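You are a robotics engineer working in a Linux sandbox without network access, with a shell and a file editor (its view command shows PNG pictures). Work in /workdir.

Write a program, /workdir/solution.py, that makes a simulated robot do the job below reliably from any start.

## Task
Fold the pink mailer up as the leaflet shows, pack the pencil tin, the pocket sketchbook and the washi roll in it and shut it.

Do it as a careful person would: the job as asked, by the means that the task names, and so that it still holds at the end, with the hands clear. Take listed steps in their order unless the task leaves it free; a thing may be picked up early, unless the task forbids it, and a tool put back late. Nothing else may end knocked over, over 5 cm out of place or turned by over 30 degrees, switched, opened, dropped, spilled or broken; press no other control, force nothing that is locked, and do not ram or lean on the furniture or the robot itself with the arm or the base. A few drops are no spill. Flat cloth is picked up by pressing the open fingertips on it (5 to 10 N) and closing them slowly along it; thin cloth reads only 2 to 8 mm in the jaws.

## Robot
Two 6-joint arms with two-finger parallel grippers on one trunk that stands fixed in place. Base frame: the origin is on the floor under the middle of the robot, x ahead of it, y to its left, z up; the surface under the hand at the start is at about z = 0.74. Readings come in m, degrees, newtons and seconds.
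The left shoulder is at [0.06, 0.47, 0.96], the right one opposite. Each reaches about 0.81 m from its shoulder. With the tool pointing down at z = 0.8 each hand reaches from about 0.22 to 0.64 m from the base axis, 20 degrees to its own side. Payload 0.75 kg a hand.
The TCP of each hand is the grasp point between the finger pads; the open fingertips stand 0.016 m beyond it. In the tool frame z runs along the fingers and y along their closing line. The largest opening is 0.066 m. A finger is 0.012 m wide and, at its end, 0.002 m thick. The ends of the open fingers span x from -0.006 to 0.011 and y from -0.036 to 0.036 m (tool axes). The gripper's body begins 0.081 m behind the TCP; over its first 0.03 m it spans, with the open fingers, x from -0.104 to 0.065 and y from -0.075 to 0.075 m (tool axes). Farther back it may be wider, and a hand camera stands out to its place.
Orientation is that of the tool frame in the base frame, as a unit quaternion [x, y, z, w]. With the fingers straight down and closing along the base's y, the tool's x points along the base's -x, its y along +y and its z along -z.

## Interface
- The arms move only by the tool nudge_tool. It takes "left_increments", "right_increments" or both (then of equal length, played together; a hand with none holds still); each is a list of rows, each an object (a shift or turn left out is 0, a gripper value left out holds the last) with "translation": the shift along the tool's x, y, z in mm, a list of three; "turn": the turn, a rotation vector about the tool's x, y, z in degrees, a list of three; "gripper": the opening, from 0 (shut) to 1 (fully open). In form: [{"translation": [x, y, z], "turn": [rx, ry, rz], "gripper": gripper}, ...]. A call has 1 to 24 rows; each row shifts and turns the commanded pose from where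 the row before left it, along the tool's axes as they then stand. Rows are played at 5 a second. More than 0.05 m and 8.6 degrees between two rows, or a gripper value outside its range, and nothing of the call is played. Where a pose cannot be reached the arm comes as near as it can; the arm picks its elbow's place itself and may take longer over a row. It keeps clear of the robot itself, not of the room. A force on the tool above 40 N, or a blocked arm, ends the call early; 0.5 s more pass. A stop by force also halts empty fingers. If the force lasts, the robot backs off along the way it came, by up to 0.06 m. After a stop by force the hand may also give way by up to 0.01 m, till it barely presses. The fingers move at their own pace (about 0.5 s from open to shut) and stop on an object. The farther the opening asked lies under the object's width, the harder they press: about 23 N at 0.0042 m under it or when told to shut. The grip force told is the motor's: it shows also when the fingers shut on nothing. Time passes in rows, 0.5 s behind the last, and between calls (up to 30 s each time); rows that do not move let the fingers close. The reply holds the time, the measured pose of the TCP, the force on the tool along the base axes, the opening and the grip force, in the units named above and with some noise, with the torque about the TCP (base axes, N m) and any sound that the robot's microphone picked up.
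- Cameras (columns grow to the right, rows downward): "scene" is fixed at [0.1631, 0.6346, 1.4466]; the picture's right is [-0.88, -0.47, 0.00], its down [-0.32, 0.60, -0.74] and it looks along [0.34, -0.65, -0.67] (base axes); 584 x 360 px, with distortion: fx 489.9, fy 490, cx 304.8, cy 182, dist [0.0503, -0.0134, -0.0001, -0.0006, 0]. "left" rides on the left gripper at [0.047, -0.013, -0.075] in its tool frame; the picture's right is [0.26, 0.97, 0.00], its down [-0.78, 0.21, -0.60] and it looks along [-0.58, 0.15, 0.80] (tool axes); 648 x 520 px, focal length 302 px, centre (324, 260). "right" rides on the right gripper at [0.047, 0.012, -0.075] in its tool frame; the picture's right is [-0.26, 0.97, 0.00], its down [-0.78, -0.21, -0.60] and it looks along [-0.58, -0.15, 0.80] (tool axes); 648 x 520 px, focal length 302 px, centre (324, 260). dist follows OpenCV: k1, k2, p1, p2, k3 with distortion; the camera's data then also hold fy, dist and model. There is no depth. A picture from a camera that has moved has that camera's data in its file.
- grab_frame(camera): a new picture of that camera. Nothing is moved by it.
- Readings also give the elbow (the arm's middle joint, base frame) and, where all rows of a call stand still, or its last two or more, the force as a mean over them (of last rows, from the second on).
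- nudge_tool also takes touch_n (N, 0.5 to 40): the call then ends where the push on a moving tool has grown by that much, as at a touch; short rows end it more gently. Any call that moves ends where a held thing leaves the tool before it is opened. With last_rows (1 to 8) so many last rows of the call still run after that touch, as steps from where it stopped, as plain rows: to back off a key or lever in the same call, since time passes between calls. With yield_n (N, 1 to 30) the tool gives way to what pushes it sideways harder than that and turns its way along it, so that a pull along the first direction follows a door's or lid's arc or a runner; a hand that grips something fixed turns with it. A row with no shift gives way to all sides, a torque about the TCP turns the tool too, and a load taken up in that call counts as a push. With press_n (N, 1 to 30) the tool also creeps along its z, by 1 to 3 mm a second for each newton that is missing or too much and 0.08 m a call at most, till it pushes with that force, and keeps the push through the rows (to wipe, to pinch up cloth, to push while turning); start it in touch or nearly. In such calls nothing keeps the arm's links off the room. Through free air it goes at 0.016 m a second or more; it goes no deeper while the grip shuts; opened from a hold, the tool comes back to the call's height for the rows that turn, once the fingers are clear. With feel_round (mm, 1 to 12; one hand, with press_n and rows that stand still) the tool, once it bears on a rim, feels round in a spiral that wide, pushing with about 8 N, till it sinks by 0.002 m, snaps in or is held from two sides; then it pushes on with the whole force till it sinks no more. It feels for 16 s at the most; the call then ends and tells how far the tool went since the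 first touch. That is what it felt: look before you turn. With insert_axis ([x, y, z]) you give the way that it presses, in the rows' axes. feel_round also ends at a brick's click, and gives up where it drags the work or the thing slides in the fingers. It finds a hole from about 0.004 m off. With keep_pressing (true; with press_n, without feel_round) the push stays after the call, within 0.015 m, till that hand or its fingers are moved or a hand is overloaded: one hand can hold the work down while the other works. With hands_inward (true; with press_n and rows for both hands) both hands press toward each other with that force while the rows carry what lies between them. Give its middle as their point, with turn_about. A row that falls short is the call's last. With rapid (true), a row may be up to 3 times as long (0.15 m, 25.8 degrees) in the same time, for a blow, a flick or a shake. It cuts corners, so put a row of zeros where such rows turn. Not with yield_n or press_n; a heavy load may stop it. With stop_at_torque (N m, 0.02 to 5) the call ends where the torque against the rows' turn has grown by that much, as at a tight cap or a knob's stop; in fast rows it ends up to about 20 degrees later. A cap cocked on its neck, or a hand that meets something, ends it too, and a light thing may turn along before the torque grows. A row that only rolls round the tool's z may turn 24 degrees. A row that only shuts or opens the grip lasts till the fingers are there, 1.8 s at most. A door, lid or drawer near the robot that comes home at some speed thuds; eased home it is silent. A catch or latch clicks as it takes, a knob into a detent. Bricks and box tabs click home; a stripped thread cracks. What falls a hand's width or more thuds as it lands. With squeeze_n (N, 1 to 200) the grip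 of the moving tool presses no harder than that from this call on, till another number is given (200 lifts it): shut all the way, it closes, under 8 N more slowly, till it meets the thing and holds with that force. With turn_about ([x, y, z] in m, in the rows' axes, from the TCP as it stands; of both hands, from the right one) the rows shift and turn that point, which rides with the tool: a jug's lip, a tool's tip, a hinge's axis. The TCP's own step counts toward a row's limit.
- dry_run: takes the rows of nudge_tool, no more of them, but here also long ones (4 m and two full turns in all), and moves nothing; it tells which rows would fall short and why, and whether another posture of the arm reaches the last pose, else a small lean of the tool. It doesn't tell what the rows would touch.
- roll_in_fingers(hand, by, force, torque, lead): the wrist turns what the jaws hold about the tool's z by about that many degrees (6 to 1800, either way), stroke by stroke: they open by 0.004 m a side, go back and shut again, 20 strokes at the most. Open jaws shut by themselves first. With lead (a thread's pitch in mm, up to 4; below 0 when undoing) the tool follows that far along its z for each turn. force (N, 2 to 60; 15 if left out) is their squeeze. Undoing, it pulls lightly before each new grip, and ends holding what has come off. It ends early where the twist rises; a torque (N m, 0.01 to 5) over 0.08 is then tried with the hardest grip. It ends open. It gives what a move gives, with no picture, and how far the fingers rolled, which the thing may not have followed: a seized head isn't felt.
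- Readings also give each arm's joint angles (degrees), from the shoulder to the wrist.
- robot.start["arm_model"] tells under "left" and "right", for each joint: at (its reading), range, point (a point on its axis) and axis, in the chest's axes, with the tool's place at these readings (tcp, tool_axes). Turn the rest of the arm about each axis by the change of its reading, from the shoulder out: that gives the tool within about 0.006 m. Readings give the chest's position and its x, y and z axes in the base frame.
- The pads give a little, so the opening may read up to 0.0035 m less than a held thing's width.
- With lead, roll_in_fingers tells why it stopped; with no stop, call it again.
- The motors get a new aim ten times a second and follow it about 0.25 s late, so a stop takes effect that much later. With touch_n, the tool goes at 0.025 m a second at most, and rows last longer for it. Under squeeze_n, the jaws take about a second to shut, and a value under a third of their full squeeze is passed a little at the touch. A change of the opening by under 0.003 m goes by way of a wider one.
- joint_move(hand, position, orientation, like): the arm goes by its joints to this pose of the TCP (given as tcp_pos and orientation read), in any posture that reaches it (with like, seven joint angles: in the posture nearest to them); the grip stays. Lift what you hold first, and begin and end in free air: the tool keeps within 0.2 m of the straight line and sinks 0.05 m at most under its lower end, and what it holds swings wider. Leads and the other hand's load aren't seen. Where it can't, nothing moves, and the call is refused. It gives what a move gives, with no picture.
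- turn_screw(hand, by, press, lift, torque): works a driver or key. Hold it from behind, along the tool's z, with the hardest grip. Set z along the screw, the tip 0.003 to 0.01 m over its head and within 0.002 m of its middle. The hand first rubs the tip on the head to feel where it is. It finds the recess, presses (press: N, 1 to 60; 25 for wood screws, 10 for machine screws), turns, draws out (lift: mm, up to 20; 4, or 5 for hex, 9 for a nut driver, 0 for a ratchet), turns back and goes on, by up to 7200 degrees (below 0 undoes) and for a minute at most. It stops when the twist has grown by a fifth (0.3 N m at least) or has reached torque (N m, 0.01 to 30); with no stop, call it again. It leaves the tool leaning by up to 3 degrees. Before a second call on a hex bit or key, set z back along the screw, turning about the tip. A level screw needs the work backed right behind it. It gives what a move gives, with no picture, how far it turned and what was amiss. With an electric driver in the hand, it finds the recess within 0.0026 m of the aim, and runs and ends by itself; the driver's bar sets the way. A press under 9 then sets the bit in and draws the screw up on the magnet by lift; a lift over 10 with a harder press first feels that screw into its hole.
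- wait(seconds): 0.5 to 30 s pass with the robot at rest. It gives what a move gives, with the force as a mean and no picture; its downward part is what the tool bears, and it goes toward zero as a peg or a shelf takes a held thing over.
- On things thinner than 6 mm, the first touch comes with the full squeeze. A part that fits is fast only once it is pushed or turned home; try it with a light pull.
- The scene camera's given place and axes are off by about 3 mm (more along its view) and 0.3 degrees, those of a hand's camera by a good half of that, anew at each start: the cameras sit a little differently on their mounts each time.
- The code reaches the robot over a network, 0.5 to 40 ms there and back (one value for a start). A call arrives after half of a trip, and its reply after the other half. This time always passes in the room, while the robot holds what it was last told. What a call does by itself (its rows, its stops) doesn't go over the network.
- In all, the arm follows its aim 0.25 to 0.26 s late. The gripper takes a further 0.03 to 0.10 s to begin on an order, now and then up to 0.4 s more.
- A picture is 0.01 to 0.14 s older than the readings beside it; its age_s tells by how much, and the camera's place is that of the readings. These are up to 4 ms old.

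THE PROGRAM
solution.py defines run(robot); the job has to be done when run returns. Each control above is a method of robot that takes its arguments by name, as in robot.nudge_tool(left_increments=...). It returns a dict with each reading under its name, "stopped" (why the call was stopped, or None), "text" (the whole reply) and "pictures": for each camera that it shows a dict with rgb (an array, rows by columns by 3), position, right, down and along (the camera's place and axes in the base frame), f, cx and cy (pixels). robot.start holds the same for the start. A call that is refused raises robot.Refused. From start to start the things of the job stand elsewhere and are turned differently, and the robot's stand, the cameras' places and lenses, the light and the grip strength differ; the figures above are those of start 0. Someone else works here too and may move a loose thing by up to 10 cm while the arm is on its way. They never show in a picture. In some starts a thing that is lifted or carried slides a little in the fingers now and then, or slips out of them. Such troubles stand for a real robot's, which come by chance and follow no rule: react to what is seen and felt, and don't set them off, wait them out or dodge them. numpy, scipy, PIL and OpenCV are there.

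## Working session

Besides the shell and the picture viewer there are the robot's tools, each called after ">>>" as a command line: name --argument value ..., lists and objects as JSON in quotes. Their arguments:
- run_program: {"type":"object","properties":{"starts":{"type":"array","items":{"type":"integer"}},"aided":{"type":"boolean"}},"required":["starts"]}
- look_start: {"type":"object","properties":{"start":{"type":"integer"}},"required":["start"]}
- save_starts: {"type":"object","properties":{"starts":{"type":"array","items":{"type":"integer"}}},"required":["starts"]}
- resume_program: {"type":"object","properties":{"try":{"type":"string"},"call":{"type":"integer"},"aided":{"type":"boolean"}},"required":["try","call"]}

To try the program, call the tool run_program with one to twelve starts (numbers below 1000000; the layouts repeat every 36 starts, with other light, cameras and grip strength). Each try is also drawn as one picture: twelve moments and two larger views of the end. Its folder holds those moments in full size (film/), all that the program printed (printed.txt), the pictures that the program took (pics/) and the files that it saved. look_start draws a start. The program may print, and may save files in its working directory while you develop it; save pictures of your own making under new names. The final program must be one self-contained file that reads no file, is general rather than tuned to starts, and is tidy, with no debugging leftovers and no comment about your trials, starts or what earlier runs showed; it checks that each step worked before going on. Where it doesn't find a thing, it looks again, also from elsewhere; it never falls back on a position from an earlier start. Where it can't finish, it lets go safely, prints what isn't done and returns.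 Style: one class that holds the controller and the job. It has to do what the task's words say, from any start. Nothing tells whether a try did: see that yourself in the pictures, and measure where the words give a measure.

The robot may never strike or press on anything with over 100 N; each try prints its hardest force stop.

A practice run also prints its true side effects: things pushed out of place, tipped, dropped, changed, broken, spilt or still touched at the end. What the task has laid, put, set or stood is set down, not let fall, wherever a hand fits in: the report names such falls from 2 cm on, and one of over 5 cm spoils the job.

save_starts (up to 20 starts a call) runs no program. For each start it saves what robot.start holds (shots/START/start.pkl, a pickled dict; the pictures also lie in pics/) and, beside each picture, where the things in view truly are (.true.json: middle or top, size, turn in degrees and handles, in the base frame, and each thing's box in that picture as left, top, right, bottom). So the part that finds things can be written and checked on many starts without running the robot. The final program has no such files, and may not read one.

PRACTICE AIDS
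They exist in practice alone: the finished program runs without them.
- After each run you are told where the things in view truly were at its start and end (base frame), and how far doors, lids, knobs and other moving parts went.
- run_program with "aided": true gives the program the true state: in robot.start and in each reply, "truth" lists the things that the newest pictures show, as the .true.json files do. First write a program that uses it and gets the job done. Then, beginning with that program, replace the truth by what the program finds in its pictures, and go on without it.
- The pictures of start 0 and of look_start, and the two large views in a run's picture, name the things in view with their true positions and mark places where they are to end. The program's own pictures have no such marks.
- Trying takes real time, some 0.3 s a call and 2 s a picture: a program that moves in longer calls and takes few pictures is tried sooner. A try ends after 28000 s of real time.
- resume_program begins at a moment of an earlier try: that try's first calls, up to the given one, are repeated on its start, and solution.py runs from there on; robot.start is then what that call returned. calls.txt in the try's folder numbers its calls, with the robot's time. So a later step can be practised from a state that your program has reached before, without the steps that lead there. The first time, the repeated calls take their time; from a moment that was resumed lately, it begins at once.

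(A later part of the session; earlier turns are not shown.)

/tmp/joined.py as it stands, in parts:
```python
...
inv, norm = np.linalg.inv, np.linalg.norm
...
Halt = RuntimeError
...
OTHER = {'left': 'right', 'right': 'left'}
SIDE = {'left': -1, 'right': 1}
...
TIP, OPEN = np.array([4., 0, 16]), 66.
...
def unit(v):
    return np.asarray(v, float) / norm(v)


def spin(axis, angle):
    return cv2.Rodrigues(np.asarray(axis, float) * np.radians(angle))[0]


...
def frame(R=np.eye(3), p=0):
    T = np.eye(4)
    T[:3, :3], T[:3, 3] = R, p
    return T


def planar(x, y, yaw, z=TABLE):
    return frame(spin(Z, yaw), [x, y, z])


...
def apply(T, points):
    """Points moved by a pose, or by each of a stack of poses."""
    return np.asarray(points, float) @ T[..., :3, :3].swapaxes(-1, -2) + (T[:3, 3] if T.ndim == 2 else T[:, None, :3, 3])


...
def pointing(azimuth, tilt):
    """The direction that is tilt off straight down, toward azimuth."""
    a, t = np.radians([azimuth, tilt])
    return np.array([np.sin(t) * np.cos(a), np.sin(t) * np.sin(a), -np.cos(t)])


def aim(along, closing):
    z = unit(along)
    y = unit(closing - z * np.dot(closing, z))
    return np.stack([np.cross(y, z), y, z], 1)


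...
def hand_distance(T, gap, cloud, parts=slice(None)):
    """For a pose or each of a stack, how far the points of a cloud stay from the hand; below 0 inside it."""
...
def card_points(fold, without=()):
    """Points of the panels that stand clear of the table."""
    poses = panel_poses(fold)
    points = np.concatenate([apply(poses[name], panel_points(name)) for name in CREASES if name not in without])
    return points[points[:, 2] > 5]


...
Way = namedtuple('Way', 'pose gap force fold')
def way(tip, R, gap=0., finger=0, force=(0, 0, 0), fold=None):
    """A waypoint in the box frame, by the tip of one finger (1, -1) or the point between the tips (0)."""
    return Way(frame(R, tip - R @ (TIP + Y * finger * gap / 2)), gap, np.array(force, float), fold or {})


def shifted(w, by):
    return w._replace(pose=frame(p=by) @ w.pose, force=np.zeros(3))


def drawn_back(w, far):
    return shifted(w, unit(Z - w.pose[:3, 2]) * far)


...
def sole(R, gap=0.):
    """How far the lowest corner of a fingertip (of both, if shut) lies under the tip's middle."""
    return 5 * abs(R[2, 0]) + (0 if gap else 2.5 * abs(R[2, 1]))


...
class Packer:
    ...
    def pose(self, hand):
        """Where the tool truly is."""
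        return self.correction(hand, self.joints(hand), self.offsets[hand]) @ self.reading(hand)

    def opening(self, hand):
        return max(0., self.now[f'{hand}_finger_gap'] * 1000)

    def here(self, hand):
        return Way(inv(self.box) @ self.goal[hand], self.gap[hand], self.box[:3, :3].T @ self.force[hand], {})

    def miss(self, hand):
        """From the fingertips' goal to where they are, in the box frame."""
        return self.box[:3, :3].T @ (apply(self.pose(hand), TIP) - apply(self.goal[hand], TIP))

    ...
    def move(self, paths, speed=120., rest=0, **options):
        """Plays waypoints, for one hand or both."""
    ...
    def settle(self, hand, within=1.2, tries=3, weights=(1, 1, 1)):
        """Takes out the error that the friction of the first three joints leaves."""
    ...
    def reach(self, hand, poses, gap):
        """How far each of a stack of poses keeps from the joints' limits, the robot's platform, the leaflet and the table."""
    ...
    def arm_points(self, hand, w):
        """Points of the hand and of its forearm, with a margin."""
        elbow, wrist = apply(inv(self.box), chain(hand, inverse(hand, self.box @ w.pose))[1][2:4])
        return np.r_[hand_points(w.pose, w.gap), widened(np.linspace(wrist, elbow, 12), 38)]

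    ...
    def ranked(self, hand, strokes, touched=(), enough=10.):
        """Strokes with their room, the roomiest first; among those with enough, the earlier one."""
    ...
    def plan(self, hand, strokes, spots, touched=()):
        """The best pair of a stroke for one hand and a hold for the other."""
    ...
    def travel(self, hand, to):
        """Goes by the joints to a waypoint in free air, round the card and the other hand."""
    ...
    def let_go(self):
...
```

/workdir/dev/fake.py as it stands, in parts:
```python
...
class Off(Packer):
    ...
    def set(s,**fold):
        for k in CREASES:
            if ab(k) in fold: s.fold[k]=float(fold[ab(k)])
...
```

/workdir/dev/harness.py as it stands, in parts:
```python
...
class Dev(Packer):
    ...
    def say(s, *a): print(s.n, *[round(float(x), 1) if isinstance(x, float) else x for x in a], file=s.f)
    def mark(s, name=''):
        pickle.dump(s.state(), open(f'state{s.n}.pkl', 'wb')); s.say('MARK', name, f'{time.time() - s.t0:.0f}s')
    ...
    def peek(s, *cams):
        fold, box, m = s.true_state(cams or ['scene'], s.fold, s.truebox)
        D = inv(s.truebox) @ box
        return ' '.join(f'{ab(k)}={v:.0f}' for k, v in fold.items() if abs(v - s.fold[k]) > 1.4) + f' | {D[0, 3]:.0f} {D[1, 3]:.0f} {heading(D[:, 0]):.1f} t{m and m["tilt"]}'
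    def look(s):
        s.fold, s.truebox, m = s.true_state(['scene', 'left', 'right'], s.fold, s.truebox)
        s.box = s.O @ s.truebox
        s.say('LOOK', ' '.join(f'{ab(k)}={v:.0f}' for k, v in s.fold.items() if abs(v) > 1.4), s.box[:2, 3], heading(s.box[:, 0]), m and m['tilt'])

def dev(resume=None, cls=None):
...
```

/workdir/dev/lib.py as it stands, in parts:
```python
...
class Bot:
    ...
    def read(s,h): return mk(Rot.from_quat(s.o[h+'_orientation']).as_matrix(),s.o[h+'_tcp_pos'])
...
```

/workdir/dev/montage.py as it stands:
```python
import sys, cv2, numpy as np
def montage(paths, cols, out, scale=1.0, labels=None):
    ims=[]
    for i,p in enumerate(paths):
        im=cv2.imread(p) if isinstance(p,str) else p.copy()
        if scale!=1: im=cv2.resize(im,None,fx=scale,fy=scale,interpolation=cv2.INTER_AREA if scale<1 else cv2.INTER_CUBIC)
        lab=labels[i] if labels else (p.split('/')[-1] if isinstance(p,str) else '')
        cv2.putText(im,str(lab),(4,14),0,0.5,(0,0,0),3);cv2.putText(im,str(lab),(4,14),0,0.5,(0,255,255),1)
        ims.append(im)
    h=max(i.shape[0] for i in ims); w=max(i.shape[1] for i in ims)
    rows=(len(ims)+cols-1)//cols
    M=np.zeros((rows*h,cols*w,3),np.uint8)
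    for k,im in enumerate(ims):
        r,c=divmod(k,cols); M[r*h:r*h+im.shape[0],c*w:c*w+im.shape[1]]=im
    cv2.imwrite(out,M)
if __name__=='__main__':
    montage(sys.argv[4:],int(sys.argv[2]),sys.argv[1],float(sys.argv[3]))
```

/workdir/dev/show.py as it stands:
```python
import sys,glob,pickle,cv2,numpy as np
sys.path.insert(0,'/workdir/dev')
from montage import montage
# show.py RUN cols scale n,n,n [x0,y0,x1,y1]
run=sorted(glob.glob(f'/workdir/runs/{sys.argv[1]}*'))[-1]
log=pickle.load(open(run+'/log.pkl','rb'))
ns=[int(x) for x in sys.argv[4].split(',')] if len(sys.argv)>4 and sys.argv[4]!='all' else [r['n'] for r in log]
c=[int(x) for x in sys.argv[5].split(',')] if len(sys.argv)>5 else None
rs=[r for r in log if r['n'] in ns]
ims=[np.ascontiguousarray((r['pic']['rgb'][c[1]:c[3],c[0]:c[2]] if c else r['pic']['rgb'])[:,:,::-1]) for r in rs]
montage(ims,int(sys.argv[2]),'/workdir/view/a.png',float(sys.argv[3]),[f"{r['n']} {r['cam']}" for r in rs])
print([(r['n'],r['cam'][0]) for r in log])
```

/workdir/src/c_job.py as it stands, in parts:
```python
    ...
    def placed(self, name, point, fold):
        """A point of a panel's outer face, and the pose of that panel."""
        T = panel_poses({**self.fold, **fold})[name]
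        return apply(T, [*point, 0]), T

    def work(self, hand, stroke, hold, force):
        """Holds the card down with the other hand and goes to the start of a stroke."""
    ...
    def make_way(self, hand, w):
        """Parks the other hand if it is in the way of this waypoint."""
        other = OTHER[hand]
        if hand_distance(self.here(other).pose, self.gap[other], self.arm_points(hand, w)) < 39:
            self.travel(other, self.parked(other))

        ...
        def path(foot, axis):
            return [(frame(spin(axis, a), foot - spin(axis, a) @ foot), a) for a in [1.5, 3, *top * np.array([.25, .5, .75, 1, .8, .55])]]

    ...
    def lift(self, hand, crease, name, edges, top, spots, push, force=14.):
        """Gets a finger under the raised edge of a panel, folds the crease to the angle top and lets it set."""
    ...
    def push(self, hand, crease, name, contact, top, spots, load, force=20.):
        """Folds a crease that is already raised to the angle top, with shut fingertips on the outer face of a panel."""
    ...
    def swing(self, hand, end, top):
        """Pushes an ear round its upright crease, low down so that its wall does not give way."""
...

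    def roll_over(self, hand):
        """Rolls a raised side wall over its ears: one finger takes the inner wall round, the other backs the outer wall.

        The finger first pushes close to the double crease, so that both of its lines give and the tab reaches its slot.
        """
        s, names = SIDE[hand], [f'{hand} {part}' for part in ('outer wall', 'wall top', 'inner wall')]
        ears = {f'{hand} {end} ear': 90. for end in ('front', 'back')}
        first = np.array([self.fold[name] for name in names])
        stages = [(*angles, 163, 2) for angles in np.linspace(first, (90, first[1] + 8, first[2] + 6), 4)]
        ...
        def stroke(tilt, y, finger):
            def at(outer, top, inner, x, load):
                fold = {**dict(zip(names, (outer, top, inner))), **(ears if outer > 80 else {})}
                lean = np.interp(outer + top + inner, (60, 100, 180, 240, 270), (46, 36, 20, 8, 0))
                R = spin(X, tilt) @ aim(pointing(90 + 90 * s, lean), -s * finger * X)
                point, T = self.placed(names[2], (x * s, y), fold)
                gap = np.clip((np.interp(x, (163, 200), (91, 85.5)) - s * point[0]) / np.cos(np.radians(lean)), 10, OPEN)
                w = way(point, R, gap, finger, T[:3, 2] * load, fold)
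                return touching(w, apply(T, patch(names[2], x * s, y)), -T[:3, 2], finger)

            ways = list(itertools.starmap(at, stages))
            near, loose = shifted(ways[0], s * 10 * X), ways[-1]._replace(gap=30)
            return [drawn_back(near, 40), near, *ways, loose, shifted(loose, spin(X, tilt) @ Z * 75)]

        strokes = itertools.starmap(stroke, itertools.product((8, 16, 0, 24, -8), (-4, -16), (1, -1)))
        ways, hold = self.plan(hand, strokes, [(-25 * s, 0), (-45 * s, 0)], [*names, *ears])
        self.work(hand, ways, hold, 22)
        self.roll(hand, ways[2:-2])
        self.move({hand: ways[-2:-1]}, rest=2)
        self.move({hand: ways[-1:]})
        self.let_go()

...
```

```bash
cd /workdir && cat > dev/t22.py <<'E'
from fake import *
def attempt(name,f):
    print('--',name)
    try: f()
    except Halt as e: print('HALT',e)
for bx,by in ((393,-54),(393,-115)):
    s=Off(planar(bx,by,-89),FW=75,BW=77,L=6,LIW=11,RIW=14,RLW=18)
    attempt('BW',lambda: s.push('right','back wall','back wall',lambda a:((55,104),22,{'back wall':a,'lid':min(0,(145-a)*1.3),'front wall':min(75,75-(a-145)*1.5)}),160,[(-138,-10),(-138,5)],3.))
    s.set(BW=92,L=-3,FW=60)
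    attempt('FW',lambda: s.push('right','front wall','front wall',lambda a:((40,-102),22,{'front wall':a}),160,[(-138,-10),(-138,5),(-45,30)],3.))
    s.set(BW=92,L=-3,FW=16)
    attempt('FW lift',lambda: s.lift('right','front wall','front wall',[(24,-114.3),(44,-114.3),(62,-114.3)],158,[(-25,30),(-45,30),(-60,25),(-75,25)],3,22))
    s.set(BW=92,FW=90)
    for h in HANDS:
        for end in ('front','back'):
            attempt(h+end,lambda: s.swing(h,end,120)); s.fold[f'{h} {end} ear']=72.
E
cd dev && python t22.py 2>&1 | cut -c1-200
```

```text
-- BW
hold 6 [-138.  -10.    6.] [ 53.    0.  -84.8] (0.3s)
    1:reach1 1:reach1 3:BRLW 6:FRBE 11:reach1 12:reach1 13:reach1 13:reach1 13:reach1 12:reach1 11:reach1 6:FRBE 3:BRLW 3:reach1 [-73. -53. -44.] [-73. -53. -44.] [ 0.5  0.1 -0.9]
      holder ['7:LLW', '14:reach', '16:LIW', '16:shell'] [-0.8  0.4 -0.5]
travel right -1 1 31 (1.5s)
-- FW
hold 6 [-138.  -10.    5.] [ 40.7   0.  -91.4] (0.2s)
    5:reach4 7:reach4 14:reach4 23:reach4 32:reach4 31:reach4 30:BTF 20:BTF 16:BTF 20:BTF 30:BTF 31:reach4 32:reach4 23:reach4 13:reach4 [  5.  47. -88.] [  6.  60. -80.] [-0.1 -0.9 -0.5]
      holder ['6:LFE', '13:shell', '17:reach', '23:LLW'] [-0.9  0.  -0.4]
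-- FW lift
plan right -1.1 hold [-75.   25.    6.1] [ 71.8  19.2 -66.9] (2.9s)
    21:reach4 11:reach4 19:reach4 23:reach4 28:reach4 29:reach4 29:reach4 29:reach4 29:reach4 29:reach4 28:reach4 27:reach4 23:BL 19:BL 14:BL 21:BL 28:reach4 28:reach4 29:reach4 34:reach4 [  0.  37. -
      holder ['-1:LFE', '-1:reach', '0:LIW', '0:shell'] [-0.  -1.  -0.3]
-- leftfront
hold 3 [25.   0.   4.5] [ -7.1  26.6 -96.1] (0.4s)
    18:reach4 12:reach4 12:reach4 12:reach4 12:reach4 9:BLIW 7:reach4 13:reach4 13:reach4 12:BLIW 13:reach4 13:reach4 7:reach4 9:BLIW 20:reach4 [ 72.   0. -69.] [ 72.   0. -69.] [0.4 0.8 0.5]
      holder ['2:shell', '3:FW', '14:L', '15:RLW'] [-0.   1.   0.3]
-- leftback
hold 3 [10.   0.   4.5] [ -7.1  26.6 -96.1] (0.9s)
    25:reach1 9:BLIW 9:BLIW 9:BLIW 5:BLIW 6:BLLW 8:BLLW 7:BLIW 7:BLLW 2:BLLW 7:BLLW 7:BLIW 8:BLLW 6:BLLW 23:reach4 [ 72.  -0. -69.] [ 72.  -0. -69.] [-0.6 -0.4 -0.7]
      holder ['2:shell', '3:FW', '14:L', '15:RFE'] [-0.   1.   0.3]
-- rightfront
hold 3 [-45.    0.    4.5] [  7.1  26.6 -96.1] (0.9s)
    20:reach4 14:reach4 14:reach4 14:reach4 15:BRIW 14:BRIW 15:BRIW 14:reach4 13:reach4 9:BRLW 13:reach4 14:reach4 15:BRIW 14:BRIW 17:reach4 [-66.  29. -69.] [-66.  29. -69.] [ 0.1 -0.9 -0.5]
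      holder ['2:shell', '3:FW', '5:LFE', '13:L'] [0.  1.  0.3]
-- rightback
hold 3 [-45.    0.    4.5] [  7.1  26.6 -96.1] (1.1s)
    14:reach1 13:reach1 14:reach1 16:reach1 13:BRLW 7:BRLW 6:BRIW 6:BRIW 4:BRLW 0:BRLW 4:BRLW 6:BRIW 6:BRIW 7:BRLW 19:reach5 [-58. -42. -69.] [-58. -42. -69.] [ 0.7  0.1 -0.7]
      holder ['2:shell', '3:FW', '5:LFE', '13:L'] [0.  1.  0.3]
-- BW
hold 6 [-138.  -10.    6.] [ 53.    0.  -84.8] (0.2s)
    5:reach4 6:BRLW 3:BRLW 6:FRBE 8:FRBE 12:FRBE 13:reach4 14:reach1 13:reach4 12:FRBE 8:FRBE 6:FRBE 3:BRLW 6:reach4 [-73. -53. -44.] [-73. -53. -44.] [ 0.5  0.1 -0.9]
      holder ['7:LLW', '15:reach', '16:LIW', '16:shell'] [-0.8  0.4 -0.5]
travel right -3 1 26 (1.7s)
-- FW
hold 6 [-138.  -10.    4.] [ 40.7   0.  -91.4] (0.3s)
    5:reach4 7:reach4 14:reach4 23:reach4 26:reach4 25:reach4 24:reach4 20:BTF 16:BTF 20:BTF 24:reach4 25:reach4 26:reach4 23:reach4 13:reach4 [  5.  47. -88.] [  6.  60. -80.] [-0.1 -0.9 -0.5]
      holder ['9:LFE', '17:shell', '18:reach', '24:LIW'] [-0.  1.  0.]
-- FW lift
plan right -1.1 hold [-75.   25.    6.1] [ 71.8  19.2 -66.9] (4.0s)
    21:reach4 11:reach4 18:reach4 20:reach4 21:reach4 22:reach4 22:reach4 22:reach4 22:reach4 22:reach4 21:reach4 21:reach4 20:reach4 19:BL 14:BL 20:reach4 21:reach4 22:reach4 22:reach4 28:reach4 [  0
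      holder ['-1:LFE', '-1:reach', '0:LIW', '0:shell'] [-0.  -1.  -0.3]
-- leftfront
hold 3 [25.   0.   4.5] [ -7.1  26.6 -96.1] (0.4s)
    14:reach4 12:reach4 12:reach4 12:reach4 12:reach4 9:BLIW 7:reach4 13:reach4 13:reach4 12:BLIW 13:reach4 13:reach4 7:reach4 9:BLIW 16:reach4 [ 72.   0. -69.] [ 72.   0. -69.] [0.4 0.8 0.5]
      holder ['2:shell', '3:FW', '14:L', '15:reach'] [-0.   1.   0.3]
-- leftback
hold 3 [10.   0.   4.5] [ -7.1  26.6 -96.1] (1.0s)
    21:reach1 9:BLIW 9:BLIW 9:BLIW 5:BLIW 6:BLLW 7:reach4 7:BLIW 7:BLLW 2:BLLW 7:BLLW 7:BLIW 7:reach4 6:BLLW 21:reach4 [ 72.  -0. -69.] [ 72.  -0. -69.] [-0.6 -0.4 -0.7]
      holder ['2:shell', '3:FW', '14:L', '15:RFE'] [-0.   1.   0.3]
-- rightfront
hold 1 [-45.    0.    4.5] [  7.1  26.6 -96.1] (0.7s)
    22:reach2 14:reach4 14:reach4 14:reach4 15:BRIW 14:BRIW 15:BRIW 17:BRIW 14:BRLW 9:BRLW 14:BRLW 17:BRIW 15:BRIW 14:BRIW 22:reach4 [-66.  29. -69.] [-66.  29. -69.] [ 0.1 -0.9 -0.5]
      holder ['1:reach', '2:shell', '3:FW', '5:LFE'] [0.  1.  0.3]
-- rightback
hold 1 [-45.    0.    4.5] [  7.1  26.6 -96.1] (0.7s)
    17:reach1 16:reach1 17:reach1 18:reach1 13:BRLW 7:BRLW 6:BRIW 6:BRIW 4:BRLW 0:BRLW 4:BRLW 6:BRIW 6:BRIW 7:BRLW 13:reach5 [-58. -42. -69.] [-58. -42. -69.] [ 0.7  0.1 -0.7]
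      holder ['1:reach', '2:shell', '3:FW', '5:LFE'] [0.  1.  0.3]
```

```bash
cd /workdir && cat > solution.py <<'E'
import sys; sys.path.insert(0,'/workdir/dev')
from harness import *
class D(Dev):
    def roll(s,hand,ways):
        def tell(t): s.say(t,round(s.opening(hand)),s.miss(hand).round(),s.miss(s.holding).round(),np.array(s.now[hand+'_force']).round(),s.peek(hand,OTHER[hand]))
        for i in range(0,len(ways),2):
            s.move({hand:ways[max(0,i-1):i+1]},50); tell([round(v) for v in list(ways[i].fold.values())[:3]])
        s.move({hand:[ways[-1]._replace(gap=0)]},rest=4); tell('pinch'); s.mark()
def job(s):
    s.push('right','back wall','back wall',lambda a:((55,104),22,{'back wall':a,'lid':min(0,(145-a)*1.3),'front wall':min(75,75-(a-145)*1.5)}),160,[(-138,-10),(-138,5)],3.,14); s.look(); s.mark()
    s.push('right','front wall','front wall',lambda a:((40,-102),22,{'front wall':a}),160,[(-138,-10),(-138,5),(-45,30)],3.,14); s.look(); s.mark()
    for end in 'front','back':
        s.swing('right',end,120); s.look(); s.mark()
    s.lift('right','right outer wall','right inner wall',[(214,-20)],100,[(-10,0),(-25,0),(-45,0)],1.5,16); s.look(); s.mark()
    s.fold['right outer wall']=50.
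    s.roll_over('right'); s.look(); s.mark()
run=dev(('046_start29',195),D)(job)
E
```

```text
(no output)
```

>>> resume_program --try "046_start29" --call 195 --aided true

```text
start 29: the program ran to its end; ended at 564 s after 127 calls; force stops 0; side effects: none; picture: runs/056_start29/film.png
truly, at the start (base frame, m): pink mailer middle [0.366, -0.065, 0.741], turned -102.0 degrees; pencil tin middle [0.52, 0.273, 0.754], turned -90.0 degrees; pink mailer inside top [0.37, -0.066, 0.743], turned -102.0 degrees; pocket sketchbook middle [0.367, 0.285, 0.754], turned -11.0 degrees; washi roll middle [0.445, 0.279, 0.754], turned -95.0 degrees; pink mailer front wall middle [0.286, -0.048, 0.741], turned to 0.0 degrees (shut 90.0, open 0.0); pink mailer back wall middle [0.448, -0.083, 0.741], turned to -0.0 degrees (shut 90.0, open 0.0); pink mailer right outer wall middle [0.342, -0.178, 0.741], turned to -0.0 degrees (shut 90.0, open 0.0); pink mailer right front ear middle [0.265, -0.148, 0.741], turned to -0.0 degrees (shut 90.0, open 0.0); order board middle [0.445, 0.279, 0.745], turned -95.0 degrees; pink mailer left front ear middle [0.308, 0.052, 0.741], turned to -0.0 degrees (shut 90.0, open 0.0); pink mailer left outer wall middle [0.39, 0.047, 0.741], turned to -0.0 degrees (shut 90.0, open 0.0); pink mailer right back ear middle [0.425, -0.182, 0.741], turned to 0.0 degrees (shut 90.0, open 0.0); pink mailer right wall top middle [0.335, -0.212, 0.741], turned to -0.0 degrees (shut 90.0, open 0.0); pink mailer left back ear middle [0.468, 0.018, 0.741], turned to 0.0 degrees (shut 90.0, open 0.0); pink mailer left wall top middle [0.398, 0.081, 0.741], turned to -0.0 degrees (shut 90.0, open 0.0)
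truly, at the end (base frame, m): pink mailer middle [0.398, -0.054, 0.741], turned -87.0 degrees; pencil tin middle [0.52, 0.273, 0.754], turned -90.0 degrees; pink mailer inside top [0.402, -0.054, 0.743], turned -87.0 degrees; pocket sketchbook middle [0.367, 0.285, 0.754], turned -11.0 degrees; washi roll middle [0.445, 0.279, 0.754], turned -95.0 degrees; pink mailer right front ear middle [0.366, -0.142, 0.776], turned to 73.7 degrees (shut 90.0, open 0.0); pink mailer right wall top middle [0.406, -0.189, 0.783], turned to -1.5 degrees (shut 90.0, open 0.0); pink mailer right inner wall middle [0.407, -0.212, 0.808], turned to 10.8 degrees (shut 90.0, open 0.0); pink mailer right outer wall middle [0.404, -0.162, 0.761], turned to 38.6 degrees (shut 90.0, open 0.0); pink mailer left front ear middle [0.329, 0.044, 0.77], turned to -12.6 degrees (shut 90.0, open 0.0); pink mailer right back ear middle [0.446, -0.14, 0.777], turned to 67.7 degrees (shut 90.0, open 0.0); pink mailer front wall middle [0.339, -0.058, 0.772], turned to 76.7 degrees (shut 90.0, open 0.0); pink mailer left back ear middle [0.454, 0.052, 0.77], turned to -0.4 degrees (shut 90.0, open 0.0); pink mailer right lid wing middle [0.483, -0.143, 0.85], turned to 18.0 degrees (shut 90.0, open 0.0); pink mailer left outer wall middle [0.391, 0.061, 0.742], turned to 0.3 degrees (shut 90.0, open 0.0); pink mailer back wall middle [0.46, -0.05, 0.771], turned to 69.3 degrees (shut 90.0, open 0.0)
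truly, parts that move: pink mailer front wall turns from 90 (shut) to 0 (open) degrees: 0 at the start, 0 to 148.7 on the way, 76.7 at the end; pink mailer back wall turns from 90 (shut) to 0 (open) degrees: -0 at the start, -0 to 141.7 on the way, 69.3 at the end; pink mailer right outer wall turns from 90 (shut) to 0 (open) degrees: -0 at the start, -0 to 89.9 on the way, 38.6 at the end; pink mailer right front ear turns from 90 (shut) to 0 (open) degrees: -0 at the start, -28.2 to 125.5 on the way, 73.7 at the end; pink mailer left front ear turns from 90 (shut) to 0 (open) degrees: -0 at the start, -28.2 to -0 on the way, -12.6 at the end; pink mailer left outer wall turns from 90 (shut) to 0 (open) degrees: -0 at the start, -0.1 to 0.6 on the way, 0.3 at the end; pink mailer right back ear turns from 90 (shut) to 0 (open) degrees: 0 at the start, -11.4 to 116.4 on the way, 67.7 at the end; pink mailer right wall top turns from 90 (shut) to 0 (open) degrees: -0 at the start, -1.8 to 9.2 on the way, -1.5 at the end
```

```bash
cd /workdir && ./o | grep -v -e travel -e force -e tool
```

```text
195 hold 6 [-138. -10. 6.] [ 53. 0. -84.8]
208 pressed [-2.6 4.1 14.6] [-1.7 -1.8 -1.4] BW=142 LBE=-11 RBE=-11 | 1 -3 -1.4 t0
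214 LOOK FW=75 BW=84 L=6 LFE=-7 LIW=11 RFE=-7 RLW=18 RIW=14 [389.8 -54.3] -90.1 0
214 MARK 58s
214 hold 6 [-138. -10. 5.] [ 40.7 0. -91.4]
226 pressed [-1.1 7.4 6.6] [-3.2 -1.6 -1.1] FW=149 LFE=-28 RFE=-28 | -3 11 3.8 t0
232 LOOK FW=89 BW=83 L=6 LFE=-13 LIW=11 RFE=-13 RLW=18 RIW=14 [400.2 -51.6] -86.4 0
232 MARK 100s
232 hold 5 [-25. 0. 4.5] [ 17.7 21.1 -96.1]
243 pressed [-3.2 -2.4 -0.4] [-3.4 -1.6 -1.1] FW=84 RFE=125 | -1 0 0.1 t0
249 LOOK FW=84 BW=83 L=6 LFE=-13 LIW=11 RFE=74 RLW=18 RIW=14 [399.9 -50.5] -86.3 0
249 MARK 130s
249 hold 6 [-10. 0. 4.9] [ 35.2 20.3 -91.4]
259 pressed [-1.7 0.3 4.6] [-4. -0.7 -1.2] BW=70 RBE=116 | -1 -0 -0.1 t0
265 LOOK FW=84 BW=70 L=6 LFE=-13 LIW=11 RFE=74 RBE=68 RLW=18 RIW=14 [399.2 -48.5] -86.4 0
265 MARK 156s
265 plan right 5.0 hold [-10. 0. 5.2] [ 39.3 10.5 -91.4]
275 pressed [-0.7 -1.2 0.9] [-2. -1.6 -0.6] FW=78 RFE=90 RBE=90 ROW=90 RWT=9 RIW=28 | 0 -0 0.0 t0
281 LOOK FW=78 BW=69 L=6 LFE=-13 LIW=11 RFE=76 RBE=68 RLW=18 ROW=53 RIW=16 [399.1 -48.6] -86.4 0
281 MARK 186s
281 plan right 5.0 hold [-25. 0. 4.3] [ 53. 0. -84.8]
291 [50, 1, 16] 10 [-5. -2. 4.] [-4. -1. -2.] [-3. -1. 2.] RFE=74 ROW=29 RWT=-2 RIW=11 | -0 0 0.0 t0
294 [77, 7, 20] 10 [-4. -2. 5.] [-4. -1. -2.] [-0. 0. -3.] RFE=74 ROW=38 RWT=-2 RIW=11 | -0 0 0.0 t0
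297 [90, 30, 25] 20 [ -6. -11. -4.] [-4. -1. -2.] [-3. -2. 1.] RFE=74 ROW=38 RWT=-2 RIW=11 | -0 0 0.0 t0
300 [90, 80, 30] 24 [12. -2. -9.] [-4. -1. -2.] [-4. -4. 0.] RFE=72 ROW=37 RWT=-2 RIW=11 | -0 0 0.0 t0
303 [90, 87, 32] 43 [ 8. -1. -4.] [-4. -1. -2.] [-3. -4. 1.] RFE=72 ROW=37 RWT=-2 RIW=11 | -0 0 0.0 t0
306 [90, 90, 46] 43 [ 7. 2. -1.] [-4. -1. -2.] [-3. -3. 1.] RFE=74 ROW=38 RWT=-2 RIW=11 | -0 0 0.0 t0
309 [90, 90, 70] 26 [8. 4. 0.] [-4. -1. -2.] [-2. -4. 2.] FW=80 RFE=73 ROW=38 RWT=-2 RIW=11 | -0 0 0.0 t0
312 [90, 90, 90] 10 [4. 5. 3.] [-4. -1. -2.] [-1. -4. 2.] FW=77 RFE=80 ROW=38 RWT=-2 RIW=11 | 0 0 0.0 t0
315 pinch 0 [4. 5. 3.] [-4. -1. -2.] [-2. -4. 2.] FW=77 RFE=86 ROW=38 RWT=-2 RIW=11 | 0 0 0.0 t0
315 MARK 219s
322 LOOK FW=77 BW=69 L=6 LFE=-13 LIW=11 RFE=74 RBE=68 RLW=18 ROW=39 RWT=-2 RIW=11 [398.9 -48.6] -86.4 0
322 MARK 225s
322 MARK end 225s
```

```bash
cd /workdir && cat > solution.py <<'E'
import sys; sys.path.insert(0,'/workdir/dev')
from harness import *
def job(s):
    def tell(t): s.say(t,round(s.opening('right'),1),s.miss('left').round(),np.array(s.now['left_force']).round(),s.peek('right','left'))
    s.fold.update({'right outer wall':90.,'right wall top':56.,'right inner wall':123.,'right front ear':90.,'right back ear':90.})
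    s.let_go()
    w=s.here('right'); s.say(w.pose[:3,:4].round(2).tolist())
    tip=apply(w.pose,TIP); R=spin(X,22)@w.pose[:3,:3]
    w2=way(tip+[0,-12,0],R,14)
    s.move({'right':[w._replace(gap=14),w2]},40,rest=2,squeeze_n=14); s.move({'right':[w2._replace(gap=0)]},rest=5); tell('regrip')
    turns=[aim(pointing(az,t),spin(Z,r)@X) for t,az,r in itertools.product((40,48,56),(0,-15,15,-30),range(0,360,30))]
    poses=np.array([way(np.array([79,y,72+sole(R)]),R).pose for y in (15,25,35) for R in turns])
    room=np.minimum(s.reach('left',poses,0),s.reach('left',poses@frame(p=-70*Z),0))
    cloud=np.r_[s.arm_points('right',s.here('right')),card_points(s.fold,('right wall top','right inner wall','right outer wall'))]
    room=np.minimum(room,hand_distance(poses,0,cloud)); i=room.argmax(); h=Way(poses[i],0.,np.zeros(3),{})
    s.say('room',room[i],apply(h.pose,TIP),h.pose[:3,2]*100,h.pose[:3,0]*100)
    s.travel('left',drawn_back(h,60)); s.move({'left':[shifted(h,Z*8)]}); s.settle('left',1.5,3,(1,1,0)); tell('over'); s.mark()
    for f in (5,10,16,22,28):
        s.move({'left':[shifted(h,-Z*3)._replace(force=-Z*f)]},20,rest=2); tell(f)
    s.mark()
run=dev(('053_start29',349))(job)
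E
```

```text
(no output)
```

>>> resume_program --try "053_start29" --call 349 --aided true

```text
start 29: the program ran to its end; ended at 644 s after 26 calls; force stops 0; side effects: parcel is still touched; parcel right side is still touched; parcel right inner is still touched; parcel front is still touched; picture: runs/057_start29/film.png
truly, at the start (base frame, m): pink mailer middle [0.366, -0.065, 0.741], turned -102.0 degrees; pencil tin middle [0.52, 0.273, 0.754], turned -90.0 degrees; pink mailer inside top [0.37, -0.066, 0.743], turned -102.0 degrees; pocket sketchbook middle [0.367, 0.285, 0.754], turned -11.0 degrees; washi roll middle [0.445, 0.279, 0.754], turned -95.0 degrees; pink mailer front wall middle [0.286, -0.048, 0.741], turned to 0.0 degrees (shut 90.0, open 0.0); pink mailer back wall middle [0.448, -0.083, 0.741], turned to -0.0 degrees (shut 90.0, open 0.0); pink mailer right outer wall middle [0.342, -0.178, 0.741], turned to -0.0 degrees (shut 90.0, open 0.0); pink mailer right front ear middle [0.265, -0.148, 0.741], turned to -0.0 degrees (shut 90.0, open 0.0); order board middle [0.445, 0.279, 0.745], turned -95.0 degrees; pink mailer left front ear middle [0.308, 0.052, 0.741], turned to -0.0 degrees (shut 90.0, open 0.0); pink mailer left outer wall middle [0.39, 0.047, 0.741], turned to -0.0 degrees (shut 90.0, open 0.0); pink mailer right back ear middle [0.425, -0.182, 0.741], turned to 0.0 degrees (shut 90.0, open 0.0); pink mailer right wall top middle [0.335, -0.212, 0.741], turned to -0.0 degrees (shut 90.0, open 0.0); pink mailer left back ear middle [0.468, 0.018, 0.741], turned to 0.0 degrees (shut 90.0, open 0.0); pink mailer left wall top middle [0.398, 0.081, 0.741], turned to -0.0 degrees (shut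 90.0, open 0.0)
truly, at the end (base frame, m): pink mailer middle [0.387, -0.06, 0.742], turned -90.0 degrees; pencil tin middle [0.52, 0.273, 0.754], turned -90.0 degrees; pink mailer inside top [0.391, -0.06, 0.743], turned -90.0 degrees; pocket sketchbook middle [0.367, 0.285, 0.754], turned -11.0 degrees; washi roll middle [0.445, 0.279, 0.754], turned -95.0 degrees; pink mailer right inner wall middle [0.386, -0.137, 0.778], turned to 122.1 degrees (shut 90.0, open 0.0); pink mailer right outer wall middle [0.386, -0.143, 0.773], turned to 90.4 degrees (shut 90.0, open 0.0); pink mailer right front ear middle [0.35, -0.14, 0.776], turned to 89.9 degrees (shut 90.0, open 0.0); pink mailer right wall top middle [0.386, -0.14, 0.807], turned to 56.3 degrees (shut 90.0, open 0.0); pink mailer right back ear middle [0.428, -0.14, 0.778], turned to 89.9 degrees (shut 90.0, open 0.0); pink mailer back wall middle [0.45, -0.061, 0.771], turned to 67.4 degrees (shut 90.0, open 0.0); pink mailer front wall middle [0.328, -0.06, 0.772], turned to 77.1 degrees (shut 90.0, open 0.0); pink mailer right lid wing middle [0.469, -0.155, 0.85], turned to 18.0 degrees (shut 90.0, open 0.0); pink mailer lid middle [0.477, -0.061, 0.848], turned to 5.8 degrees (shut 90.0, open 0.0); pink mailer left front ear middle [0.35, 0.025, 0.776], turned to 76.0 degrees (shut 90.0, open 0.0); pink mailer left outer wall middle [0.387, 0.055, 0.742], turned to 0.0 degrees (shut 90.0, open 0.0)
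truly, parts that move: pink mailer front wall turns from 90 (shut) to 0 (open) degrees: 0 at the start, 0 to 77.1 on the way, 77.1 at the end; pink mailer back wall turns from 90 (shut) to 0 (open) degrees: -0 at the start, -0 to 70.3 on the way, 67.4 at the end; pink mailer right outer wall turns from 90 (shut) to 0 (open) degrees: -0 at the start, -0 to 95.1 on the way, 90.4 at the end; pink mailer right front ear turns from 90 (shut) to 0 (open) degrees: -0 at the start, -0 to 108.6 on the way, 89.9 at the end; pink mailer left front ear turns from 90 (shut) to 0 (open) degrees: -0 at the start, -0 to 76.1 on the way, 76 at the end; pink mailer left outer wall turns from 90 (shut) to 0 (open) degrees: -0 at the start, -0 to 0.1 on the way, 0 at the end; pink mailer right back ear turns from 90 (shut) to 0 (open) degrees: 0 at the start, 0 to 104.8 on the way, 89.9 at the end; pink mailer right wall top turns from 90 (shut) to 0 (open) degrees: -0 at the start, -0 to 63.9 on the way, 56.3 at the end
```

```bash
cd /workdir && ./o | grep -v -e travel -e force -e tool
```

```text
351 [[0.0, -1.0, -0.0, 80.0], [-0.96, 0.0, 0.28, -4.57], [-0.28, 0.0, -0.96, 34.28]]
355 regrip 12.9 [-2. -1. -3.] [ 4. -5. -2.] BW=68 RWT=51 | 3 -6 -2.2 t0
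355 room 8.4 [79. 15. 75.8] [ 74.3 0. -66.9] [-43.7 75.7 -48.5]
360 over 11.8 [ 1. -0. -4.] [-5. 6. 2.] BW=68 RWT=53 | 3 -6 -2.3 t0
360 MARK 15s
363 5 10.9 [ 0. 0. -6.] [-1. 2. 8.] FW=76 BW=68 RWT=54 | 3 -6 -2.3 t1
366 10 10.2 [ 0. 0. -7.] [-4. 6. 12.] FW=77 BW=68 | 3 -6 -2.3 t0
369 16 9.4 [-0. 0. -7.] [-1. 1. 18.] FW=77 BW=68 | 3 -6 -2.3 t0
372 22 9.2 [-20. -10. -60.] [-0. 1. 1.] FW=77 BW=68 | 3 -7 -1.6 t0
375 28 9.3 [-22. -12. -67.] [ 2. -1. 4.] FW=77 BW=67 | 2 -7 -1.6 t0
375 MARK 29s
375 MARK end 29s
```

```bash
cd /workdir && python dev/show.py 057 2 1.0 358,359,360,369
```

```text
[(354, 'r'), (355, 'l'), (359, 'r'), (360, 'l'), (362, 'r'), (363, 'l'), (365, 'r'), (366, 'l'), (368, 'r'), (369, 'l'), (371, 'r'), (372, 'l'), (374, 'r'), (375, 'l')]
```

View /workdir/view/a.png

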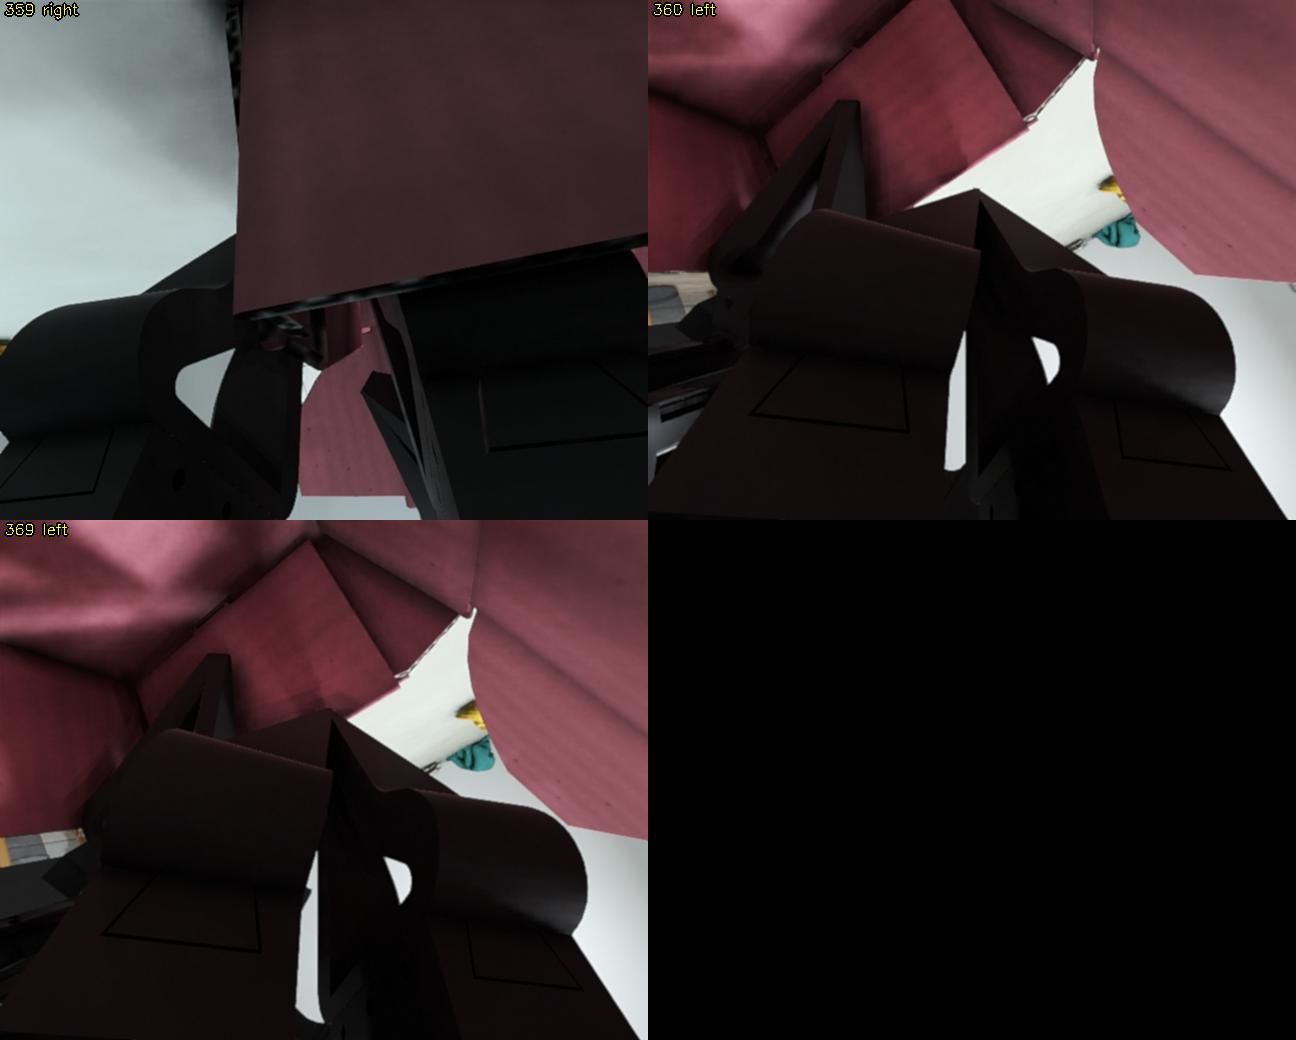

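```bash
cd /workdir && grep -e travel -e tool runs/056_start29/out.txt | tail -4; grep -e travel runs/053_start29/out.txt; python dev/show.py 056 2 0.8 279,281,290,291 >/dev/null
```

```text
265 travel left 16 14 30
270 travel right 14 14 16
281 travel left 16 14 36
286 travel right 2 2 11
308 travel left 13 12 31
315 travel right 3 2 13
```

View /workdir/view/a.png

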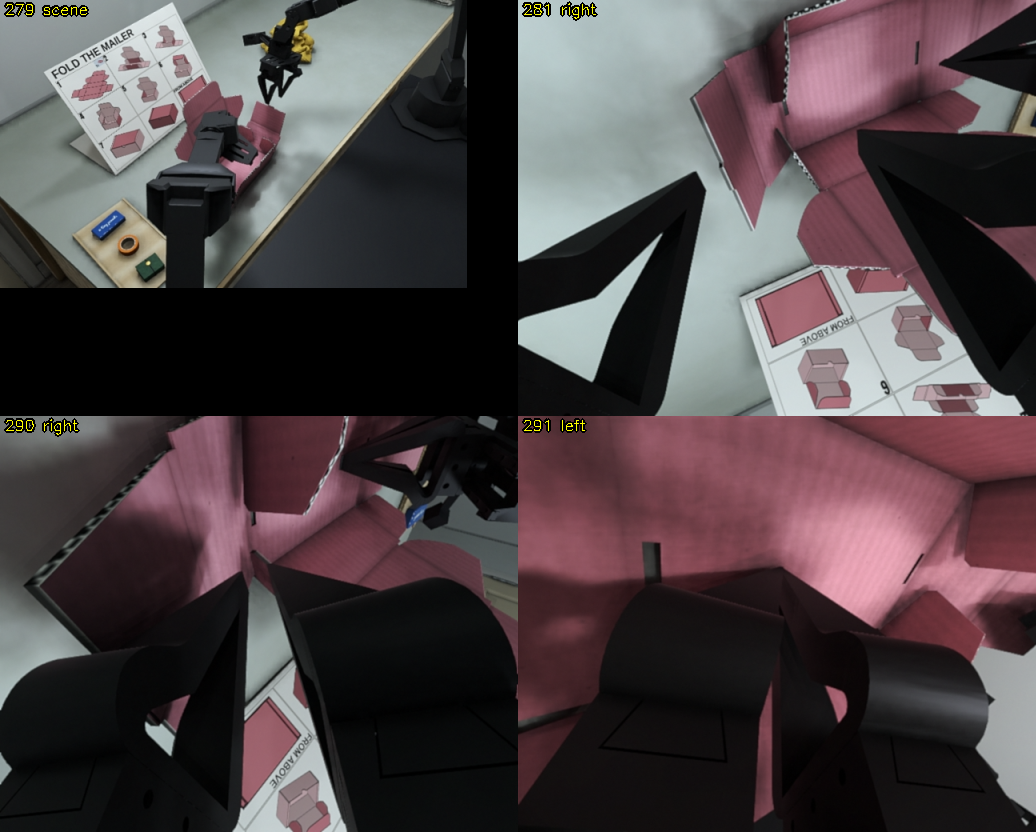

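```bash
cd /workdir && python - <<'E'
s=open('src/c_job.py').read()
s=s.replace("return [drawn_back(near, 40), near, *ways, loose,","return [shifted(near, s * 35 * X + 15 * Z), near, *ways, loose,")
s=s.replace('''    def roll_over(self, hand):''','''    def brace(self, hand):
        """Presses on the two ears of one side and draws them together: that stands both walls upright and holds the box."""
        s, ears = SIDE[hand], [f'{hand} {end} ear' for end in ('front', 'back')]
        self.let_go()

        def stroke(tilt, finger):
            def at(t, force):
                fold = {wall: self.fold[wall] + (91 - self.fold[wall]) * t for wall in ('front wall', 'back wall')}
                front, back = [self.placed(ear, (116 * s, y), fold)[0] for ear, y in zip(ears, (-102.8, 102.8))]
                R = aim(pointing(90 + 90 * s, tilt), (back - front) * [1, 1, 0] * finger)
                lower = unit(R[:, 2] * 61 + R[:, 0] * 22 * np.sign(R[2, 0]))
                tip = (front + back) / 2 + lower * 14 + R[:, 0] * 5.5 * np.sign(R[2, 0])
                return way(tip, R, min(OPEN, norm((back - front)[:2]) - 5), 0, -Z * force, fold)

            return [shifted(at(0, 0), Z * 50 + s * 15 * X), shifted(at(0, 0), Z * 10), at(0, 7), at(.5, 7), at(1, 7), at(1, 18)]

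        rated = self.ranked(hand, itertools.starmap(stroke, itertools.product((56, 50, 62), (1, -1))), ears)
        if not rated:
            raise Halt('no room to brace the walls')
        room, ways = rated[0]
        self.say('brace', room, [w.gap for w in ways[2:]], ways[2].pose[:3, 0])
        self.make_way(hand, ways[2])
        self.travel(hand, ways[0])
        self.move({hand: ways[1:2]})
        self.settle(hand, 2, 2)
        for w in ways[2:]:
            self.move({hand: [w]}, 15, rest=1)
            self.say(self.opening(hand), self.miss(hand), self.peek(hand, OTHER[hand]))
        self.fold.update(ways[-1].fold)
        self.holding = hand

    def roll_over(self, hand):''')
s=s.replace('''        ways, hold = self.plan(hand, strokes, [(-25 * s, 0), (-45 * s, 0)], [*names, *ears])
        self.work(hand, ways, hold, 22)
''','''        self.brace(OTHER[hand])
        self.mark()
        room, ways = self.ranked(hand, strokes, [*names, *ears])[0]
        self.travel(hand, ways[0])
        self.move({hand: ways[1:2]})
        self.settle(hand, 2, 2)
''')
open('src/c_job.py','w').write(s)
E
cat > solution.py <<'E'
import sys; sys.path.insert(0,'/workdir/dev')
from harness import *
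class D(Dev):
    def roll(s,hand,ways):
        def tell(t): s.say(t,round(s.opening(hand)),s.miss(hand).round(),s.miss(s.holding).round(),np.array(s.now[hand+'_force']).round(),s.peek(hand,OTHER[hand]))
        for i in range(0,len(ways),2):
            s.move({hand:ways[max(0,i-1):i+1]},50); tell([round(v) for v in list(ways[i].fold.values())[:3]])
        s.move({hand:[ways[-1]._replace(gap=0)]},rest=4); tell('pinch'); s.mark()
def job(s):
    s.fold['right outer wall']=50.
    s.roll_over('right'); s.look(); s.mark()
run=dev(('049_start29',308),D)(job)
E
```

```text
(no output)
```

>>> resume_program --try "049_start29" --call 308 --aided true

```text
start 29: the program ran to its end; ended at 600 s after 17 calls; force stops 0; side effects: parcel left front ear is still touched; parcel left back ear is still touched; picture: runs/058_start29/film.png
truly, at the start (base frame, m): pink mailer middle [0.366, -0.065, 0.741], turned -102.0 degrees; pencil tin middle [0.52, 0.273, 0.754], turned -90.0 degrees; pink mailer inside top [0.37, -0.066, 0.743], turned -102.0 degrees; pocket sketchbook middle [0.367, 0.285, 0.754], turned -11.0 degrees; washi roll middle [0.445, 0.279, 0.754], turned -95.0 degrees; pink mailer front wall middle [0.286, -0.048, 0.741], turned to 0.0 degrees (shut 90.0, open 0.0); pink mailer back wall middle [0.448, -0.083, 0.741], turned to -0.0 degrees (shut 90.0, open 0.0); pink mailer right outer wall middle [0.342, -0.178, 0.741], turned to -0.0 degrees (shut 90.0, open 0.0); pink mailer right front ear middle [0.265, -0.148, 0.741], turned to -0.0 degrees (shut 90.0, open 0.0); order board middle [0.445, 0.279, 0.745], turned -95.0 degrees; pink mailer left front ear middle [0.308, 0.052, 0.741], turned to -0.0 degrees (shut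 90.0, open 0.0); pink mailer left outer wall middle [0.39, 0.047, 0.741], turned to -0.0 degrees (shut 90.0, open 0.0); pink mailer right back ear middle [0.425, -0.182, 0.741], turned to 0.0 degrees (shut 90.0, open 0.0); pink mailer right wall top middle [0.335, -0.212, 0.741], turned to -0.0 degrees (shut 90.0, open 0.0); pink mailer left back ear middle [0.468, 0.018, 0.741], turned to 0.0 degrees (shut 90.0, open 0.0); pink mailer left wall top middle [0.398, 0.081, 0.741], turned to -0.0 degrees (shut 90.0, open 0.0)
truly, at the end (base frame, m): pink mailer middle [0.394, -0.059, 0.742], turned -89.0 degrees; pencil tin middle [0.52, 0.273, 0.754], turned -90.0 degrees; pink mailer inside top [0.398, -0.059, 0.743], turned -89.0 degrees; washi roll middle [0.445, 0.279, 0.754], turned -95.0 degrees; pink mailer left back ear middle [0.426, 0.03, 0.773], turned to 67.1 degrees (shut 90.0, open 0.0); pink mailer left front ear middle [0.358, 0.026, 0.775], turned to 77.3 degrees (shut 90.0, open 0.0); pink mailer left outer wall middle [0.392, 0.056, 0.742], turned to 0.4 degrees (shut 90.0, open 0.0); pink mailer left lid wing middle [0.45, 0.037, 0.854], turned to 0.0 degrees (shut 90.0, open 0.0); pink mailer left wall top middle [0.392, 0.091, 0.742], turned to 0.6 degrees (shut 90.0, open 0.0); pink mailer right lid wing middle [0.445, -0.152, 0.855], turned to 18.0 degrees (shut 90.0, open 0.0); pink mailer right inner wall middle [0.396, -0.211, 0.814], turned to 15.4 degrees (shut 90.0, open 0.0); pink mailer back wall middle [0.448, -0.058, 0.773], turned to 84.8 degrees (shut 90.0, open 0.0); pink mailer left inner wall middle [0.391, 0.124, 0.748], turned to 11.2 degrees (shut 90.0, open 0.0); pink mailer front wall middle [0.337, -0.06, 0.772], turned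 to 79.9 degrees (shut 90.0, open 0.0); pink mailer lid middle [0.451, -0.058, 0.854], turned to 4.9 degrees (shut 90.0, open 0.0); pink mailer right wall top middle [0.396, -0.192, 0.786], turned to 1.3 degrees (shut 90.0, open 0.0)
truly, parts that move: pink mailer front wall turns from 90 (shut) to 0 (open) degrees: 0 at the start, 0 to 79.9 on the way, 79.9 at the end; pink mailer back wall turns from 90 (shut) to 0 (open) degrees: -0 at the start, -0 to 84.8 on the way, 84.8 at the end; pink mailer right outer wall turns from 90 (shut) to 0 (open) degrees: -0 at the start, -0 to -0 on the way, -0 at the end; pink mailer right front ear turns from 90 (shut) to 0 (open) degrees: -0 at the start, -0 to 74.2 on the way, 74.2 at the end; pink mailer left front ear turns from 90 (shut) to 0 (open) degrees: -0 at the start, -0 to 77.3 on the way, 77.3 at the end; pink mailer left outer wall turns from 90 (shut) to 0 (open) degrees: -0 at the start, -0 to 0.4 on the way, 0.4 at the end; pink mailer right back ear turns from 90 (shut) to 0 (open) degrees: 0 at the start, 0 to 0 on the way, 0 at the end; pink mailer right wall top turns from 90 (shut) to 0 (open) degrees: -0 at the start, -0 to 1.4 on the way, 1.3 at the end
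```

```bash
cd /workdir && ./o | grep -v -e force -e tool
```

```text
308 brace 2.9 [(65.25146698667865), (46.93266418572943), (30.010593490002535), (30.010593490002535)] [-0.5 -0. -0.9]
308 travel left 15 14 31
316 62.6 [-0.4 -0.7 -1.2] LBE=67 | 0 0 -0.6 t0
319 45.8 [ 0.4 -1. -0.4] BW=79 LBE=68 | 1 1 -0.4 t0
322 29.1 [ 0.4 -1.3 0.7] FW=79 BW=84 LBE=67 | 1 0 -0.3 t0
325 27.2 [ 0.4 -0.8 -0.1] FW=80 BW=85 LBE=67 | 1 0 -0.3 t0
325 MARK 14s
325 Traceback (most recent call last):
 File "/workdir/dev/harness.py", line 77, in run
 try: f(d)
 File "solution.py", line 11, in job
 s.roll_over('right'); s.look(); s.mark()
 File "/tmp/joined.py", line 801, in roll_over
 room, ways = self.ranked(hand, strokes, [*names, *ears])[0]
IndexError: list index out of range

325 MARK end 15s
```

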